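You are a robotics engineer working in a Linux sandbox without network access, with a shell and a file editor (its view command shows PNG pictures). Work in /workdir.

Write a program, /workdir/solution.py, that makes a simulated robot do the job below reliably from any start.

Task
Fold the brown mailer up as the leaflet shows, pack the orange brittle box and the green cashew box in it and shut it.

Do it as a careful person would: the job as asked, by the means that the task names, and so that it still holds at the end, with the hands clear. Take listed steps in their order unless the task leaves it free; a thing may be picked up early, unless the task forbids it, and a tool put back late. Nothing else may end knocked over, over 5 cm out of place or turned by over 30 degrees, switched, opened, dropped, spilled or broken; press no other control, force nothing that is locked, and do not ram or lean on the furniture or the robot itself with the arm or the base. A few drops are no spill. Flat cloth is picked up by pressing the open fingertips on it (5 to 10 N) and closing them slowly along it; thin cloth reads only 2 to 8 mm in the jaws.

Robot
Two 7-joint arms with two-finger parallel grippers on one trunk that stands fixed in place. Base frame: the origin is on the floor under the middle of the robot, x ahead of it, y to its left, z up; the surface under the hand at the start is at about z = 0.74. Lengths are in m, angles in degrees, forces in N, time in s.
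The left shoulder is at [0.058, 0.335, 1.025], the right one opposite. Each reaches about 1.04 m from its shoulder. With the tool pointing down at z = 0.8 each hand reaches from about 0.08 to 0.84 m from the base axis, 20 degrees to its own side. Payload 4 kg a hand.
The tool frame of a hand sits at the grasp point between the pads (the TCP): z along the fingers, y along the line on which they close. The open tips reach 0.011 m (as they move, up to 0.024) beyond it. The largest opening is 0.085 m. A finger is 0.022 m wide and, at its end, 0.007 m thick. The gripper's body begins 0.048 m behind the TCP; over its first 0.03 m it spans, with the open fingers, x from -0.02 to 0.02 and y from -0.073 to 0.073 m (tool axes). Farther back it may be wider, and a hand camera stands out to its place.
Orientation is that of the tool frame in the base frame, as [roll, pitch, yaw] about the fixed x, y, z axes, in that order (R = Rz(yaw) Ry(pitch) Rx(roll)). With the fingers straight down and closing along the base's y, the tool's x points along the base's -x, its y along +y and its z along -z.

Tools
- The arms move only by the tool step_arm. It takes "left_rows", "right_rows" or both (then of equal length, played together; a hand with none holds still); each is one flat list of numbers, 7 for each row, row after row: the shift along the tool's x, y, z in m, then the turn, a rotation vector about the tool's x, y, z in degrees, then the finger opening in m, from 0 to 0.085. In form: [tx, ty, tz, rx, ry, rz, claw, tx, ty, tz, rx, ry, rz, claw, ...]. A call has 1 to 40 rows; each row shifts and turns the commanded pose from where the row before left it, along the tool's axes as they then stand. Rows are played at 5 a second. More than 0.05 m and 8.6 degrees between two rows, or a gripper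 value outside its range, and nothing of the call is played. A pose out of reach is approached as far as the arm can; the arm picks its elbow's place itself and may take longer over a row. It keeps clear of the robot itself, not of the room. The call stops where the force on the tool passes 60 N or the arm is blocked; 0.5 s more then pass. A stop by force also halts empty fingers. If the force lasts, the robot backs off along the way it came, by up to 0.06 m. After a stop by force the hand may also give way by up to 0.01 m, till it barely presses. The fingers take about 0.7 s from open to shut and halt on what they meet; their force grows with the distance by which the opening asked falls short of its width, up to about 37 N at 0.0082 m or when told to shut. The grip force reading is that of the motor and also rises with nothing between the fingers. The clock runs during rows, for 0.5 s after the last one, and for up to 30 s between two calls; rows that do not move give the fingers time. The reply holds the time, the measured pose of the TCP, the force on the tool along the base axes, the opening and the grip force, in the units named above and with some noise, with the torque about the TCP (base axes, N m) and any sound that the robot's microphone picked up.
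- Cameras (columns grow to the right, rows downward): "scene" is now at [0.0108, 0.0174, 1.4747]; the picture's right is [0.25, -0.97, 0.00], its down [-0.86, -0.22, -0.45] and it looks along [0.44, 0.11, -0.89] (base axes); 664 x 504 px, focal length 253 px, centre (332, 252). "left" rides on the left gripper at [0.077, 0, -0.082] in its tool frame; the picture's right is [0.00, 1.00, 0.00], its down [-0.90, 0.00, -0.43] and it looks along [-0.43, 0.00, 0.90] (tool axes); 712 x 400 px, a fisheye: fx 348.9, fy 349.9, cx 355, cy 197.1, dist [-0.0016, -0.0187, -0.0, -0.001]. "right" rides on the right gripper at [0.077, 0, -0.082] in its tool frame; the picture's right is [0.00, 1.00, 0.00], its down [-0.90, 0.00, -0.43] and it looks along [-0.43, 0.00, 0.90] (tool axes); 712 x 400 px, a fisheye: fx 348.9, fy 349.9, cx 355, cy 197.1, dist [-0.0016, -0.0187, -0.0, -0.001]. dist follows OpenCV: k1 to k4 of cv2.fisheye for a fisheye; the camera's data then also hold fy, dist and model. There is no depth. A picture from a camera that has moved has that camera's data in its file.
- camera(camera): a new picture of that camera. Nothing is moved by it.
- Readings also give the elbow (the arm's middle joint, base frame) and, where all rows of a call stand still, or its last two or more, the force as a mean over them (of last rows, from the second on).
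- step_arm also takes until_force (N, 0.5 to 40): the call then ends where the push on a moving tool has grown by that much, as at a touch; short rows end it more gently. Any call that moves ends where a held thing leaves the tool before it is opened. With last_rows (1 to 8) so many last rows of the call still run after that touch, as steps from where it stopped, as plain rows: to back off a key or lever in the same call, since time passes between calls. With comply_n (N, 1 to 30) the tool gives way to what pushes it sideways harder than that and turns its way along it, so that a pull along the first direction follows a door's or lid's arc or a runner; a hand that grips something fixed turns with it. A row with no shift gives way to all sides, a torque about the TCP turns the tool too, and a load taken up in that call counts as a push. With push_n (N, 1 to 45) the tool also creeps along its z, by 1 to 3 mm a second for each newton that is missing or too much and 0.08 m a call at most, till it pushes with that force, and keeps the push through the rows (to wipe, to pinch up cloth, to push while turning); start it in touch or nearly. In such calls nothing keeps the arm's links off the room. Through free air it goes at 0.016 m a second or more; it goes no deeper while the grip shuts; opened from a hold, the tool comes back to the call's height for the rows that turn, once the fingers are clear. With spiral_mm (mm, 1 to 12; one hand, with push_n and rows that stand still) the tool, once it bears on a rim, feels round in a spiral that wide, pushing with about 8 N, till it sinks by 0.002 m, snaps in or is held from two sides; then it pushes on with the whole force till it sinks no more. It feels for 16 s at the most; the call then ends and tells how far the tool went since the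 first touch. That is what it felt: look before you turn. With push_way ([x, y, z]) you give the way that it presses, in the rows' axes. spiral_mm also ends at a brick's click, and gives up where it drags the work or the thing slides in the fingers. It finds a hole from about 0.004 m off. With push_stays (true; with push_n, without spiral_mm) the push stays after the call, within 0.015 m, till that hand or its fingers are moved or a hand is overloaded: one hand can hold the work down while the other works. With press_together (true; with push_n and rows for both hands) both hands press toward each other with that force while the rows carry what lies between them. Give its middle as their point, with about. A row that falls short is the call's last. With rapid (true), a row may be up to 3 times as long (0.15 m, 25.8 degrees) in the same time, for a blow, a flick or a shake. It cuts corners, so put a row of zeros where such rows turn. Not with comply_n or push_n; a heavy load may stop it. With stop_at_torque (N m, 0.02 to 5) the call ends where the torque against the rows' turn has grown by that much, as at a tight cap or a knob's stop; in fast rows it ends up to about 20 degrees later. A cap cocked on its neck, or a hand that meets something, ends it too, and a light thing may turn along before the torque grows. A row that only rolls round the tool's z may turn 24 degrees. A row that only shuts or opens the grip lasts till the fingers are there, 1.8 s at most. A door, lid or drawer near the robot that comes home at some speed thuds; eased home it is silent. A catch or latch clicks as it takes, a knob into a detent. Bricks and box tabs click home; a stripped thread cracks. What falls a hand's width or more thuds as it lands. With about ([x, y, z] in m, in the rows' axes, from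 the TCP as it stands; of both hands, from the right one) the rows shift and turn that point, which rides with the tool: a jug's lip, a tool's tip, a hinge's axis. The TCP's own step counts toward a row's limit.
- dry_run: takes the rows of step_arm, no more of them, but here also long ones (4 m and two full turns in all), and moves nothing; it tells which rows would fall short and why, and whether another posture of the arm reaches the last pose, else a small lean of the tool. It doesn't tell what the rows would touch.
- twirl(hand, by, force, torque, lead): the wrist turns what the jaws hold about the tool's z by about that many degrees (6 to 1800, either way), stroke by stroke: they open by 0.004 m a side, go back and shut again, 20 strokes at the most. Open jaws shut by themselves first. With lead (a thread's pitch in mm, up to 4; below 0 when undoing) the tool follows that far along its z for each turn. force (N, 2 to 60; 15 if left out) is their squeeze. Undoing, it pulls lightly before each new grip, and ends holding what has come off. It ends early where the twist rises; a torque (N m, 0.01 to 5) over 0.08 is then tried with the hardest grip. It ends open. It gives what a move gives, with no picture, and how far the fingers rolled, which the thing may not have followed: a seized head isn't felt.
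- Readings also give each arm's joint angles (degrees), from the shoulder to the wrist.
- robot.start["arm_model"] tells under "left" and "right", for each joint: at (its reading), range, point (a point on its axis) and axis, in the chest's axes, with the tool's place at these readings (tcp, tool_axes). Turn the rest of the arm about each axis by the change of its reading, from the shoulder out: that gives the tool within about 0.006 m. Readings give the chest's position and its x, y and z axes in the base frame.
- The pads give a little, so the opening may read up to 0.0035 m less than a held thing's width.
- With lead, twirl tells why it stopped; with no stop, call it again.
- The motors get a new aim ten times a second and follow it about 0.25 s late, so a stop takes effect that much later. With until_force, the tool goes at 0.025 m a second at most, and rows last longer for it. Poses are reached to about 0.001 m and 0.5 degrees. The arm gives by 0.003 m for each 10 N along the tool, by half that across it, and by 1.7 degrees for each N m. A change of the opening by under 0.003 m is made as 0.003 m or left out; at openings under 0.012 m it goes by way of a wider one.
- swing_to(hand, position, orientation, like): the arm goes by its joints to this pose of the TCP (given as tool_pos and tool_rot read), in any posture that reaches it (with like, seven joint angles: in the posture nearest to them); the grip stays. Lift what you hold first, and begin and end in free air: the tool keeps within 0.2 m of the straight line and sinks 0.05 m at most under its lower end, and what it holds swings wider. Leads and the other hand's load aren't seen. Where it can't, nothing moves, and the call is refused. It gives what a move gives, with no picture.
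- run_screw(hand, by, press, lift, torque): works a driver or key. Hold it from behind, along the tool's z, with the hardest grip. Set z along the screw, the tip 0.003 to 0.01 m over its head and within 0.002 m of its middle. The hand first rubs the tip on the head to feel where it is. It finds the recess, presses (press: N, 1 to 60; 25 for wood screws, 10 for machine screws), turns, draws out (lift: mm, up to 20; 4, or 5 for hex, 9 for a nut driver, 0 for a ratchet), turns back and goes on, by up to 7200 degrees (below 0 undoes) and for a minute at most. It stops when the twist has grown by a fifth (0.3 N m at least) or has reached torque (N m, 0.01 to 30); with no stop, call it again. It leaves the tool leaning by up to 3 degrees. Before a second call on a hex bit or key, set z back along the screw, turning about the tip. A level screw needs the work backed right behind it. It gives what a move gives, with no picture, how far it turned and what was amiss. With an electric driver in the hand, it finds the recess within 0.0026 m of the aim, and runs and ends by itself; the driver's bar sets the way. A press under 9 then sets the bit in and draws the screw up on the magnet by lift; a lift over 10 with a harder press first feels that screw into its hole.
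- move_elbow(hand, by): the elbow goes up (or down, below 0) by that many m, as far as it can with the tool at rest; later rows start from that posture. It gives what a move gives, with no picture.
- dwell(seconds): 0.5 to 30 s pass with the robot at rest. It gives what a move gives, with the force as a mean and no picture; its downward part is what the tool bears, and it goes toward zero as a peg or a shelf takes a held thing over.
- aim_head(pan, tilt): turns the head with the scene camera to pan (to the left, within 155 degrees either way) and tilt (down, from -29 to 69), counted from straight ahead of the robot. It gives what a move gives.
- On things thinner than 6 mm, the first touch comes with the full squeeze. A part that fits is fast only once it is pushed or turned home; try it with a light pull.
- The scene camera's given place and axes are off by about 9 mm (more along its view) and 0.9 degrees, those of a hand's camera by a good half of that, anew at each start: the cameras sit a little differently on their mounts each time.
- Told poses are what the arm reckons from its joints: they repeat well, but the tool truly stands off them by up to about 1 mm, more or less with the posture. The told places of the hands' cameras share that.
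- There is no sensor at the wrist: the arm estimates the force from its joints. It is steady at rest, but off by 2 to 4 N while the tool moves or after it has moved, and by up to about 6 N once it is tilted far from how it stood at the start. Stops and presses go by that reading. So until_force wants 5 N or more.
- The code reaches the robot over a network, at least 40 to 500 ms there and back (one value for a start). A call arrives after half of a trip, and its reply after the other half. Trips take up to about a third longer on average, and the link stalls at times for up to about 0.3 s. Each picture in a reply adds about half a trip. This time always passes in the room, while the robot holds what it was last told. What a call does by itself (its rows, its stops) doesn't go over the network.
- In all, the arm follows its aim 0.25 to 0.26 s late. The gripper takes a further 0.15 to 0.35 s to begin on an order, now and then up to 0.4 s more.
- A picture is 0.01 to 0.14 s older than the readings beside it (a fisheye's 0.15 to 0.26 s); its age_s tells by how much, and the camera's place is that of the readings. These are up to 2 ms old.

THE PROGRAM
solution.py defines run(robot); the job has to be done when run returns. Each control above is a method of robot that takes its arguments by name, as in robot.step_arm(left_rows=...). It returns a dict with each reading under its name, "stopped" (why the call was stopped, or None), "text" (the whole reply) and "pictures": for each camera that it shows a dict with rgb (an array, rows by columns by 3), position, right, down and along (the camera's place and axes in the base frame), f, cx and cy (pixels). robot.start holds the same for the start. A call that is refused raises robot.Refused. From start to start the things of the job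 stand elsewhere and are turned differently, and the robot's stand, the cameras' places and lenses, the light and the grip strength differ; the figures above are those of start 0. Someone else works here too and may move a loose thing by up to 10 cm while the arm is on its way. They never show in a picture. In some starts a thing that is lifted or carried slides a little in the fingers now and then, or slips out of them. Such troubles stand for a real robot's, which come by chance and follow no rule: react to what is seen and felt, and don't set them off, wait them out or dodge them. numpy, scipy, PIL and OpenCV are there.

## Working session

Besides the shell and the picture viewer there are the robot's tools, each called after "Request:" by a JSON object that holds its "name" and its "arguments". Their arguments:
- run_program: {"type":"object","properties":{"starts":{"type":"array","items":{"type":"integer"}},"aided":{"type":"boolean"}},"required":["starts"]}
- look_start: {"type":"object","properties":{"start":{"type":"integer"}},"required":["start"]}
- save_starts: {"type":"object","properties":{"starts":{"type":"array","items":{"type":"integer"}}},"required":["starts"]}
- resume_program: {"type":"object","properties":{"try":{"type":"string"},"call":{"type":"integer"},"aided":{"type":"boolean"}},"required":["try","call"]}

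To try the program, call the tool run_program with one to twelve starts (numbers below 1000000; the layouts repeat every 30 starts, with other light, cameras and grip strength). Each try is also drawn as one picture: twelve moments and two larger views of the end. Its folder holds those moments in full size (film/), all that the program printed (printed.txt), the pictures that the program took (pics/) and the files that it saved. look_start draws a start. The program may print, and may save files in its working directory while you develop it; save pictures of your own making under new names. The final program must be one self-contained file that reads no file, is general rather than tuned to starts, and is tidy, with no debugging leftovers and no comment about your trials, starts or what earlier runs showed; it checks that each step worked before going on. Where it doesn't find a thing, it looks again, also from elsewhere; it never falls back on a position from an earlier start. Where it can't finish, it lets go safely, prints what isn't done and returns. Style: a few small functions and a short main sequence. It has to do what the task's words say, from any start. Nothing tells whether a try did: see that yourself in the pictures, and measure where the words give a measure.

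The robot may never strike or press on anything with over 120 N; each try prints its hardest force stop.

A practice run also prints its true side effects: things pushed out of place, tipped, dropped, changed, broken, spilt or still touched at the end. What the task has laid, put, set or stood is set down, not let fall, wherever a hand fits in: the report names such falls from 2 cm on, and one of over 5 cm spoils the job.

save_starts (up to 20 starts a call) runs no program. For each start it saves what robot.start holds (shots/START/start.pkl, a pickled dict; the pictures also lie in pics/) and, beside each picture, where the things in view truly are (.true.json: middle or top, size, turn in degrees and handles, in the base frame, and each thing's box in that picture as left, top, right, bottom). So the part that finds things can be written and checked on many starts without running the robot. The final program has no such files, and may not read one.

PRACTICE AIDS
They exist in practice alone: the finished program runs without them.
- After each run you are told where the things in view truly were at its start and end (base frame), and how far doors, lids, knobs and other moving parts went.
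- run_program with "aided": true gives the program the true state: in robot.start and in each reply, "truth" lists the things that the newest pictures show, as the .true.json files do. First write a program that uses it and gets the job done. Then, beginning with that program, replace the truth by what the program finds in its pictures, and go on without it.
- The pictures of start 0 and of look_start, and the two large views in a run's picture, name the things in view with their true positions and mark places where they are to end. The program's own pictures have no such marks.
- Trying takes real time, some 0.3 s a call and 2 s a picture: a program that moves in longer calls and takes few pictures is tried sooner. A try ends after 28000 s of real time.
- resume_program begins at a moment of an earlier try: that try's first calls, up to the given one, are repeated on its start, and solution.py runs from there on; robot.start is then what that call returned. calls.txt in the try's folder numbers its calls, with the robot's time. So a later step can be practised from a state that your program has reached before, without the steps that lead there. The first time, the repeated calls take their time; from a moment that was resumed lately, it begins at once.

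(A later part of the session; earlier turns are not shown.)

```bash
cd /workdir && sed -n 500,999p solution.py
```

```text
               key=lambda p: leftward @ np.subtract(*p))

    def finger(hand, t, z):
        frame = Frame(*(box.point(middle) + t * shift)[:2], box.yaw + t * turn)
        p, R = (pair[0], tool(180, 90, 8)) if hand is rig.left else (pair[1], DOWN)
        return frame.point([*p, z] - middle) - R[:, 2] * reach(0), R, 0.0

    def stroke(hand):
        z = 1 - 3.5 * travel[hand] / longest  # a fingertip that the blank turns about must not pin it down
        far = 1.15 + 0.008 / longest  # the blank lags behind the fingertips
        landing = [finger(hand, 0, height) for height in (8, 5, 2.5, z)]
        return landing + [finger(hand, t, z) for t in np.linspace(0, far, 8)] + [finger(hand, far, 20)]
    travel = {hand: apart(finger(hand, 0, 0), finger(hand, 1, 0))[0] for hand in rig.hands}
    longest = max(travel.values())
    rig.play({hand: hand.route(finger(hand, 0, 20), 120) for hand in rig.hands}, step=0.045)
    rig.play({hand: stroke(hand) for hand in rig.hands}, step=0.015)


def pinch_front(H):
    """Take the standing front wall between the fingers."""
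    H.go(H.at([-5, -85, 75], 0, 0, 10, 30), 150)
    H.move(*[H.at([-5, -61.5, z], 0, 0, 10, w) for z, w in [(72, 30), (35, 30)] + [(35, 0)] * 4])
    H.expect_grip(1.5, 6, 'the front wall')


def release_front(H):
    H.move(*[H.at([-5, -61.5, z], 0, 0, 10, w) for z, w in [(35, 0)] + [(36, 30)] * 3 + [(72, 30)]],
           H.at([-5, -85, 150], 0, 0, 10, 30))


def shift_tray(rig, place):
    """Slide the tray to a place by its front wall."""
    pinch_front(rig.right)
    rig.box = place
    rig.right.move(rig.right.at([-5, -61.5, 35], 0, 0, 10), step=0.015)
    release_front(rig.right)


def bring(rig, place):
    """If the mailer is not near the place, slide it there: closely, or near enough if that takes many strokes."""
    for strokes in range(20):
        if rig.box.near(place, *((10, 2.5) if 0 < strokes < 13 else (22, 6))):
            return
        with guarded(rig, 'sliding the mailer'):
            (shift_tray if rig.locked else drag)(rig, place)
        look(rig)
    raise Trouble('the mailer would not slide into place')


def calibrate(rig):
    """Correct the cameras' mounts from pictures of the flat blank that are taken from opposite sides."""
    park(rig, *rig.hands)
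    views = rig.views('scene', 'left', 'right')
    park(rig, *rig.hands, tip=(135, 120, 150), cam=90, lean=0)
    views += rig.views('left', 'right')
    rig.calibrated = fit(views, 'brown', mailer_shape, rig.box, {}, calibrate=True)[0] > 0.7


# ---------------------------------------------------------------- folding; A is the hand that acts, H the one that holds

def hold(H, u, v, depth, to, lean, height=120):
    """Press the shut fingertips on the card, aiming `depth` mm into it."""
    H.go(H.at([u, v, 25], 270, to, lean), height)
    H.move(H.at([u, v, CARD - depth], 270, to, lean), step=0.007)


def crease(A, pose_at, angles, back):
    """Push a panel through the angles, keep it there till the crease sets, and leave it by the angles in `back`."""
    A.move(*map(pose_at, angles))
    A.rig.do('dwell', seconds=10)
    A.move(*map(pose_at, back))


def lift_wall(A, H, wall):
    """Peel up an ear of the back or the front wall, lift the wall by it, and flatten the ear again."""
    e, ear = (1 if wall == 'back' else -1), f'right {wall} ear'
    cam, top = 180 - 90 * e, 56 + 6 * e

    def pad(u, z, lean=8):
        return A.at([u, 92 * e, z], cam, 0, lean, 50, e)

    def grip(a, w=0, out=0):
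        tip = rot('x', e * a) @ [119 + out, 30 * e, 19 + out] + [0, 61.5 * e, CARD / 2]
        return A.at(tip, cam, 0, 45, w, spin=e * a)

    def press(a):
        return A.touch(*spot(ear, 150, 78 * e, {ear: a, wall: 23}, face=1), cam, 0, 20)
    hold(H, 20, 32 * e, 17, -5 - 10 * e, 42)
    A.go(pad(169, 15), 150)
    A.move(pad(169, -1.5), pad(152, -1.5), step=0.004)
    A.move(*[pad(92 + 60 * cs(a)[0], 60 * cs(a)[1] - 0.5) for a in (5, 10, 20, 30, 40, 50, 58)])
    A.move(pad(150, 50), pad(175, 42, 20), pad(175, 10, 45), pad(128, 10, 45))
    A.move(grip(0, 24), grip(0, 12), *[grip(0)] * 3)
    A.expect_grip(1.5, 6, f'the {wall} ear')
    A.move(*map(grip, np.linspace(0, top, 8)))
    A.move(*map(grip, np.linspace(top, top / 2, 4)), *[grip(top / 2, 30)] * 2, grip(top / 2, 30, 35))
    A.move(A.at([150, 75 * e, 75], cam, 0, 20), press(40), press(15), press(-7))
    A.move(press(50))


def fold_back_wall(A, H):
    """Reach under the lifted lid and push the back wall over, first by the lid and then by the wall itself."""
    def at(a, u=130):
        place = spot('back', np.interp(a, [82, 92], [u, 10]), np.interp(a, [82, 92], [200, 116]), {'back': a})
        return A.touch(*place, 90, np.interp(a, [50, 82, 92], [0, 20, 70]), np.interp(a, [82, 92, 120], [50, 30, 15]),
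                       gap=np.interp(a, [20, 80], [14, 0]))
    hold(H, 55, -92, 12, -45, 45, height=80)
    A.go(at(20, 185), 130)
    crease(A, at, np.r_[20:82:5, 82:92:1.7, 92:104:2.6, 104:126:1, 126:140:2.6], (120, 100, 92))
    A.move(A.at([10, 135, 60], 90, 70, 25), A.at([220, 130, 80], 90, 40, 25))


def fold_front_wall(A, H):
    """Push the lifted front wall over by its upper edge."""
    def at(a):
        r, below = np.interp(a, [80, 100, 125, 140], [63, 56, 56, 51]), np.interp(a, [20, 80, 100], [12, 14, -3])
        return A.at([30, np.interp(a, [50, 90], [-68, -71]) - r * cs(a)[0], 1.4 + r * cs(a)[1] - below], 270, 0, np.interp(a, [20, 90], [0, 25]))
    hold(H, 15, 11, 20, 0, 28)
    A.go(A.at([30, -142, 5]), 120)
    crease(A, at, np.r_[14:90:8, 90:105:3, 105:129:0.8, 129:142:3], (100, 60))


def fold_ear(A, wall):
    e, ear = (1 if wall == 'back' else -1), f'right {wall} ear'

    def at(a, out=47):
        to = np.interp(a, [0, 45, 145], [-25, -10, -15] if e > 0 else [-30, 0, 25])
        lean = np.interp(a, [90, 145], [43, 35]) if e > 0 else 28
        return A.touch(*spot(ear, 100 + out, 77 * e, {ear: a, wall: 77}), 270, to, lean)
    A.go(at(-15, 70) if e > 0 else A.at([150, -110, 22], 270, -15, 28), 110)
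    crease(A, at, np.linspace(-15, 150, 20), (130, 110, 90, 70))
    A.move(at(60, 60))


def fold_ears(A, H):
    """Push in the two ears on A's side."""
    hold(H, 20, 0, 10, 0, 15)
    fold_ear(A, 'back')
    fold_ear(A, 'front')


def under_side(A, outer, roll, w=0):
    """A fingertip on the outside of the inner side wall, which is rolled over the outer one by `roll` degrees."""
    top = min(roll - 10, 90)
    place, normal = spot('right inner', 218, 0, {'right outer': outer, 'right top': top, 'right inner': roll - top})
    lean = np.interp(outer, [30, 85], [30, 0])
    out = np.array([cs(lean)[0], 0, -cs(lean)[1]])
    return A.at(place + 4.5 * (normal * abs(normal @ out) + out), 270, 0, lean, w, 1)


def lift_side(A, H):
    """Peel up the free edge of the side flap, get under it and raise the flap."""
    def pad(u, z):
        return A.at([u, 0, z], 270, 0, 8, 50, -1)
    arc = [(np.interp(a, [25, 45], [66, 63]), *cs(a)) for a in (5, 10, 20, 25, 30, 35, 40, 45, 50, 55)]
    hold(H, 18, 0, 11, 0, 3)
    A.go(pad(245, 15), 150)
    raise_elbow(A.rig)
    A.move(pad(245, -1.5), pad(230, -1.5), step=0.004)
    A.move(*[pad(164 + r * c, r * s - 0.5) for r, c, s in arc])
    A.move(pad(225, 55), pad(270, 55), A.at([255, 0, 40], 270, 0, 30), A.at([255, 0, 8], 270, 0, 30))
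    A.move(*[under_side(A, a, 25) for a in (*range(0, 91, 10), 70, 50, 30, 15)], A.at([250, 0, 50], 270, 0, 30))


def pinch_ears(H):
    """Draw the two ears on H's side together, which stands the front and back walls upright. Gives H's way off them."""
    def at(z, w, v=0):
        return H.at([100, v, z], 180, w=w)
    H.go(at(80, 85), 110)
    H.move(at(68, 85), at(59, 85), step=0.004)
    H.move(*[at(np.interp(w, [53, 85], [49, 58]), w) for w in (*range(81, 52, -4), 53, 53)])
    return at(64, 53, -4), at(90, 53, -15)


def pinch_side(H):
    """Take the finished side wall on H's side between the fingers. Gives H's way off it."""
    def at(z, w):
        return H.at([100, 0, z], w=w)
    H.go(at(85, 35), 100)
    H.move(at(45, 35), *[at(45, 6)] * 3, at(41, 6))
    H.expect_grip(7, 16, 'the side wall')
    return *[at(46, 35)] * 3, at(85, 35)


def astride(A, u, z, w, side=0):
    """The fingers on both sides of the double wall, leaning so that the palm can press on its top."""
    return A.at([u, 30, z], 270, 270, 33, w, side)


def roll_side(A):
    """Roll the inner side wall over the ears and take both walls between the fingers."""
    at = partial(astride, A)
    lean_in(A, A.at([255, 0, 130], 270, 0, 30))
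    A.move(A.at([255, 0, 8], 270, 0, 30))
    A.move(*[under_side(A, a, 30) for a in range(0, 91, 10)], *[under_side(A, 90, 30, w) for w in (15, 30, 45, 60, 75, 75)])
    A.move(*[under_side(A, 90, roll, 75) for roll in np.linspace(30, 135, 15)])
    A.move(at(66, 33, 75, 1), at(70, 27, 65, 1), *[at(74, 27, w, 1) for w in (55, 45, 37, 32, 32)])


def bear_down(A, *places, **options):
    """Work on the double wall through places as astride takes them; a stop by force only ends this push."""
    with suppress(Trouble):
        A.move(*[astride(A, *place) for place in places], **options)


def press_side(A):
    """Squeeze the inner side wall to the outer one and bring the palm down on both."""
    bear_down(A, *[(105, 22, w, -1) for w in (26, 22, 18, 14, 8.3, 8.3, 8.3)])
    bear_down(A, (97, -5, 8.3), step=0.003)


def seat_side(A, *squeezes):
    """Keep pressing, and ease and renew the squeeze till the tabs click home; then press the wall's top square."""
    for squeeze in squeezes:
        if A.tip()[2] > 18:  # fingers that stick high on the wall would shoot down as they ease
            bear_down(A, *[(97, 3, 14)] * 5)
        bear_down(A, *[(97, -7, 14)] * 5)
        if A in A.rig.locked:
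            bear_down(A, *[(97, -7, 20)] * 15)
            return True
        bear_down(A, *[(97, -6, squeeze)] * 5)
    return False


def fold_side(A, H):
    """Fold the double wall on A's side; H steadies the other side by its ears or, once that is done, by its wall."""
    way_off = pinch_ears(H) if A.name == 'right' else pinch_side(H)
    roll_side(A)
    A.rig.side = A
    press_side(A)
    seated = seat_side(A, 6)
    H.move(*way_off)
    for tries_left in (3, 2, 1, 0):
        seated = seated or seat_side(A, 6, 3, 0, 14)
        # Front and back walls that lean in jam the inner wall; they spring back when the hand eases off.
        bear_down(A, (99, 10, 14), (100, 22, 20), (100, 27, 32), (100, 27, 32))
        if seated or not tries_left:
            break
        press_side(A)
    A.move(*[astride(A, *p) for p in [(97, 27, 40), (82, 33, 70), (82, 33, 70), (82, 95, 70)]])


def fold_flap(A, H):
    """Fold the tuck flap forward while H holds the standing lid by a wing."""
    def wing(z, w, v=61.5):
        return H.at([130, v, z], 0, 0, 15, w)

    def at(a):
        return A.touch(*spot('flap', -76, 289, {'flap': a, 'back': 90}), 270, 0, 28)
    H.go(wing(185, 40), 200)
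    H.move(wing(135, 40), *[wing(135, 0)] * 4)
    H.expect_grip(1.5, 6, 'the wing')
    A.go(at(-20), 275)
    crease(A, at, np.r_[-20:90:9, 90:135:4], (120, 100, 80, 55))
    A.move(A.at([100, 0, 215], 270, 0, 28), A.at([185, -50, 215], 270, 0, 10))
    H.move(*[wing(136, 40)] * 3, wing(190, 40), wing(190, 40, -50))


def fold_wing(A, H):
    """Fold the wing on A's side forward while H holds the front wall."""
    def at(a, out=45):
        return A.touch(*spot('right wing', 91.8 + out, 185, {'right wing': a, 'back': 90}), 180,
                       np.interp(a, [0, 60, 140], [-8, -5, -25]), np.interp(a, [90, 150], [50, 56]))
    pinch_front(H)
    H.move(H.at([-5, -61.5, 29], 0, 0, 10))
    lean_in(A, at(20, 95))
    A.move(at(-20, 85), at(-20))
    crease(A, at, np.r_[-20:145:9, 145:164:3], (120, 100, 80, 55))
    A.move(at(55, 70))
    release_front(H)


def fork(A, lid, back, w, tilt=50):
    """The open hand astride the lid's front corner, its rear fingertip on the lid `back` mm from the corner."""
    place, _ = spot('lid', -40, 244 - back, {'lid': lid, 'back': 90})
    return A.at(place, 0, 270, lid - tilt, w, -1)


def shut_lid(A, H):
    """Swing the lid down with one finger while the other bends the flap in behind the front wall."""
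    def tuck(lid, flap):
        back, (c, s), (c2, s2) = np.interp(flap, [75, 116], [40, 55]), cs(50), cs(50 + flap)
        return fork(A, lid, back, back * (s - c * s2 / c2) + 3.5)
    H.go(H.at([140, 0, 80], 0, 0, 30), 110)
    H.move(H.at([108, 0, 75], 0, 0, 30), H.at([108, 0, 51], 0, 0, 30))
    behind = min(A.rig.angles.get('lid', 0), 50) - 7
    A.go(fork(A, behind, 38, 85, tilt=behind), 250)
    A.move(*[fork(A, lid, 40, 85, tilt=lid) for lid in np.linspace(behind + 7, 48, 13)])
    A.move(*[tuck(50, flap) for flap in (75, 85, 95, 105, 110, 116, 116, 116)])
    A.move(*[tuck(lid, 116) for lid in (54, 58, 62, 66, 69, 71.5)])
    A.move(*[fork(A, 72 + 3 * t, 55, 58 + 27 * t, tilt=56 + 7 * t) for t in np.linspace(0, 1, 10)])
    A.move(*[fork(A, lid, 55, 85, tilt=lid - 12) for lid in range(78, 94, 3)])
    A.move(A.at([-40, -20, 110], 0, w=85, side=-1), A.at([0, -48, 110], 0))
    H.move(H.at([108, 0, 75], 0, 0, 30), H.at([185, -50, 140], 0, 0, 10))


def press_lid(A):
    """Press the lid home lightly by the middle of its front edge."""
    A.go(A.at([0, -48, 85], 0), 110)
    A.move(A.at([0, -48, 60], 0), step=0.005)
    A.rig.do('dwell', seconds=10)
    A.move(A.at([0, -48, 66], 0), step=0.001)


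# ---------------------------------------------------------------- packing, all with the left hand

def find_carton(rig, camera, colour, floors=(0,)):
    """The small box's frame in a new picture, or None; it lies at one of the heights in `floors`."""
    view, = rig.views(camera)
    eye, along, fits = np.array(view.data['position']), view.axes[2], []
    for floor in floors:
        shape = carton_shape(colour, floor)
        frame = Frame(*(eye + along * (TABLE + floor / 1000 - eye[2]) / along[2])[:2], 0)
        for _ in range(2):
            frame = search(view, colour, shape, frame, {}, range(0, 180, 15), floor + CARTONS[colour][2])
        fits.append(fit([view], colour, shape, frame, {}))
    share, frame, _ = max(fits, key=lambda f: f[0])
    return frame if share > (0.5 if camera == 'scene' else 0.25) else None


def find_from_above(rig, colour, place):
    rig.left.go(rig.left.at(place), place[2])
    return find_carton(rig, 'left', colour, (1, 11, 21))


def locate_carton(rig, colour):
    """Look for a small box with the head; in or near the tray, or where the head misses it, with the left hand."""
    frame = find_carton(rig, 'scene', colour)
    if frame and not frame.near(rig.box, 200, 360):
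        return frame
    for place in ((185, -20, 200), (0, -5, 150), (380, -30, 270), (520, -30, 270), (330, -130, 200)):
        frame = find_from_above(rig, colour, place)
        if frame:
            return frame
    raise Trouble(f'the {colour} box was not found')


def slide_carton(rig, frame, goal):
    """Press a fingertip on a small box and slide it toward the place `goal` (u, v), by 0.12 m at most."""
    L, start = rig.left, rig.box.local(frame.o)[:2] * [-1, 1]
    way = np.multiply(goal, [-1, 1]) - start
    goal = start + way * min(1, 120 / (np.linalg.norm(way) + 1))
    L.go(L.at([*start, 80]), 110)
    L.move(L.at([*start, 10]), until_force=7)
    z = L.tip()[2] - 3
    L.move(L.at([*start, z]), L.at([*goal, z]), L.at([*goal, z + 10]), step=0.008)


def pick(rig, colour, frame):
    """Take a small box by its long sides, after a close look at it. Tells whether the hand has it."""
    L, width = rig.left, CARTONS[colour][1]

    def over(z, w=width + 24):
        return frame.pose([0, 0, z], tool(0), w / 1000)

    def turned(seen, least):
        return Frame(*seen.o[:2], (seen.yaw - least) % 180 + least)
    for _ in range(4):
        frame = aimed = turned(frame, 160 + 100 * frame.o[1])  # the wrist's range of roll shifts along the table
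        if rig.box.local(frame.o)[0] > (-170 if frame.yaw < 205 else -255):  # no room for the hand or its camera
            return False
        L.go(over(60), 110)
        frame = turned(find_carton(rig, 'left', colour) or locate_carton(rig, colour), aimed.yaw - 90)
        if frame.near(aimed, 12, 10):
            break
    else:
        return False
    L.move(over(58))
    if not L.move(over(6), until_force=9):
        L.move(*[over(3, width - 6)] * 4)
        if L.holds(width - 4.5, width + 3):
            return True
        L.move(*[over(6)] * 3)
    L.move(over(110))
    return False


def put(rig, colour, place):
    """Carry the held box low to the tray and set it down inside, at u = `place`."""
    L, width = rig.left, CARTONS[colour][1]

    def at(u, v, z, w=width - 6):
        return L.at([-u, v, z], w=w)

    def carry(*poses):
        L.move(*poses, step=0.045)
        L.expect_grip(width - 4.5, width + 3, f'the {colour} box any more')
    u = max(L.tip()[0], -265)
    carry(*L.route(at(u, -15, 45), 45))
    held = find_carton(rig, 'left', colour, (42, 37))
    v = 2 - np.clip(rig.box.local(held.o)[1] + 15, -25, 25) if held else 2
    carry(at(max(u, -210), v, 45), at(-170, v, 80), at(-62, v, 78), at(-22, v, 50), at(place, v, 48))
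    L.move(at(place, v, 5.5), until_force=12)
    z = L.tip()[2]
    if z > 35:
        L.move(at(place, v, 85), at(place, -15, 85), at(-265, -15, 85), at(-265, -15, 30))
        L.move(at(-265, -15, 3), until_force=12)
        raise Trouble(f'the {colour} box came down on the rim')
    L.move(*[at(place, v, z, width + 7)] * 4, at(place, v, 35, width + 7))


def push_left(L):
    """Make room for the second box."""
    L.move(L.at([0, 2, 35], w=20), *[L.at([-18, 2, 35])] * 3, *[L.at([u, 2, 8]) for u in (-18, -6, 6, 15)], L.at([10, 2, 35]))


def pack(rig, colour):
    """Put a small box in the tray, and look from above whether it lies clear of where the lid's flaps go."""
    for _ in range(4):
        aimed = locate_carton(rig, colour)
        if pick(rig, colour, aimed):
            put(rig, colour, -22 if min(rig.packed.values(), default=1) > 0 else 26)
            if not rig.packed:
                push_left(rig.left)
            break
        frame = locate_carton(rig, colour)
        u = rig.box.local(frame.o)[0]
        if abs(u) < 100:
            slide_carton(rig, frame, (np.clip(u, -35, 35), 2))
            break
        if frame.near(aimed, 25, 360):
            slide_carton(rig, frame, (-280 if abs(u + 280) > 30 else -340, -15))
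    frame = find_from_above(rig, colour, (0, -5, 150))
    if frame:
        rim = rig.box.local(carton_shape(colour)(frame, {})[0][0])[:, :2]
        if (np.abs(rim - [0, 2]) < [88, 59]).all():
            rig.packed[colour] = rim[:, 0].mean()


# ---------------------------------------------------------------- the job

Step = namedtuple('Step', 'name place angles act check')


def plan(rig):
    """The steps in the leaflet's order, each with where the mailer has to lie and the fold angles that it leaves."""
    L, R = rig.hands

    def step(name, place, angles, action, *arguments, check=None):
        return Step(name, place, angles, partial(action, *arguments), check or partial(folded, rig, angles))

    def ears(A, H):
        return step(f'{A.name} ears', WORK, {f'{A.name} back ear': 88, f'{A.name} front ear': 88}, fold_ears, A, H)

    def side(A, H, place):
        outer, top, inner = (f'{A.name} {part}' for part in ('outer', 'top', 'inner'))
        return (step(f'{A.name} side lifted', place, {outer: 20, inner: 17}, lift_side, A, H),
                step(f'{A.name} side wall', place, {outer: 90, top: 91, inner: 89, 'back': 90, 'front': 90},
                     fold_side, A, H, check=lambda: A in rig.locked and folded(rig, {outer: 90})))

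    def carton(colour):
        return step(f'{colour} box', TRAY, {}, pack, rig, colour, check=lambda: colour in rig.packed)
    return [step('blank measured', WORK, {}, calibrate, rig, check=lambda: rig.calibrated),
            step('back wall lifted', WORK, {'back': 16, 'right back ear': 10}, lift_wall, R, L, 'back'),
            step('back wall', WORK, {'back': 78}, fold_back_wall, R, L),
            step('front wall lifted', WORK, {'front': 16}, lift_wall, R, L, 'front'),
            step('front wall', WORK, {'front': 78}, fold_front_wall, R, L, check=partial(folded, rig, {'front': 82})),
            ears(R, L), ears(L, R), *side(R, L, SIDE), *side(L, R, TRAY),
            carton('orange'), carton('green'),
            step('tuck flap', TRAY, {'flap': 78}, fold_flap, R, L, check=partial(folded, rig, {'flap': 45})),
            step('right wing', TRAY, {'right wing': 91}, fold_wing, R, L),
            step('left wing', TRAY, {'left wing': 91}, fold_wing, L, R),
            step('lid tucked in', TRAY, {'lid': 87, 'flap': 90}, shut_lid, R, L),
            step('lid pressed home', None, {'lid': 90}, press_lid, R)]


def folded(rig, angles):
    return all(rig.angles.get(panel, 0) > max(angle - 9, angle / 2) for panel, angle in angles.items())


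def attempt(rig, step):
    """Do a step and look whether it worked."""
    bring(rig, step.place or rig.box)
    with guarded(rig, step.name):
        step.act()
    look(rig, step.angles)
    return step.check()


def run(robot):
    rig = Rig(robot)
    steps, done, failures = plan(rig), 0, []
    try:
        get_ready(rig)
        look(rig)
        while done < len(steps):
            if attempt(rig, steps[done]):
                done += 1
                continue
            failures.append(done)
            if failures.count(done) == 5:
                raise Trouble(f'{steps[done].name} failed five times')
            if done and not steps[done - 1].check():
                done -= 1
        print('The mailer is folded, packed and shut.')
    except (Trouble, robot.Refused) as trouble:
        with suppress(Trouble, robot.Refused):
            let_go(rig)
            park(rig, *rig.hands)
        print(f'Stopped: {trouble}. Not done: {", ".join(step.name for step in steps[done:])}.')
```

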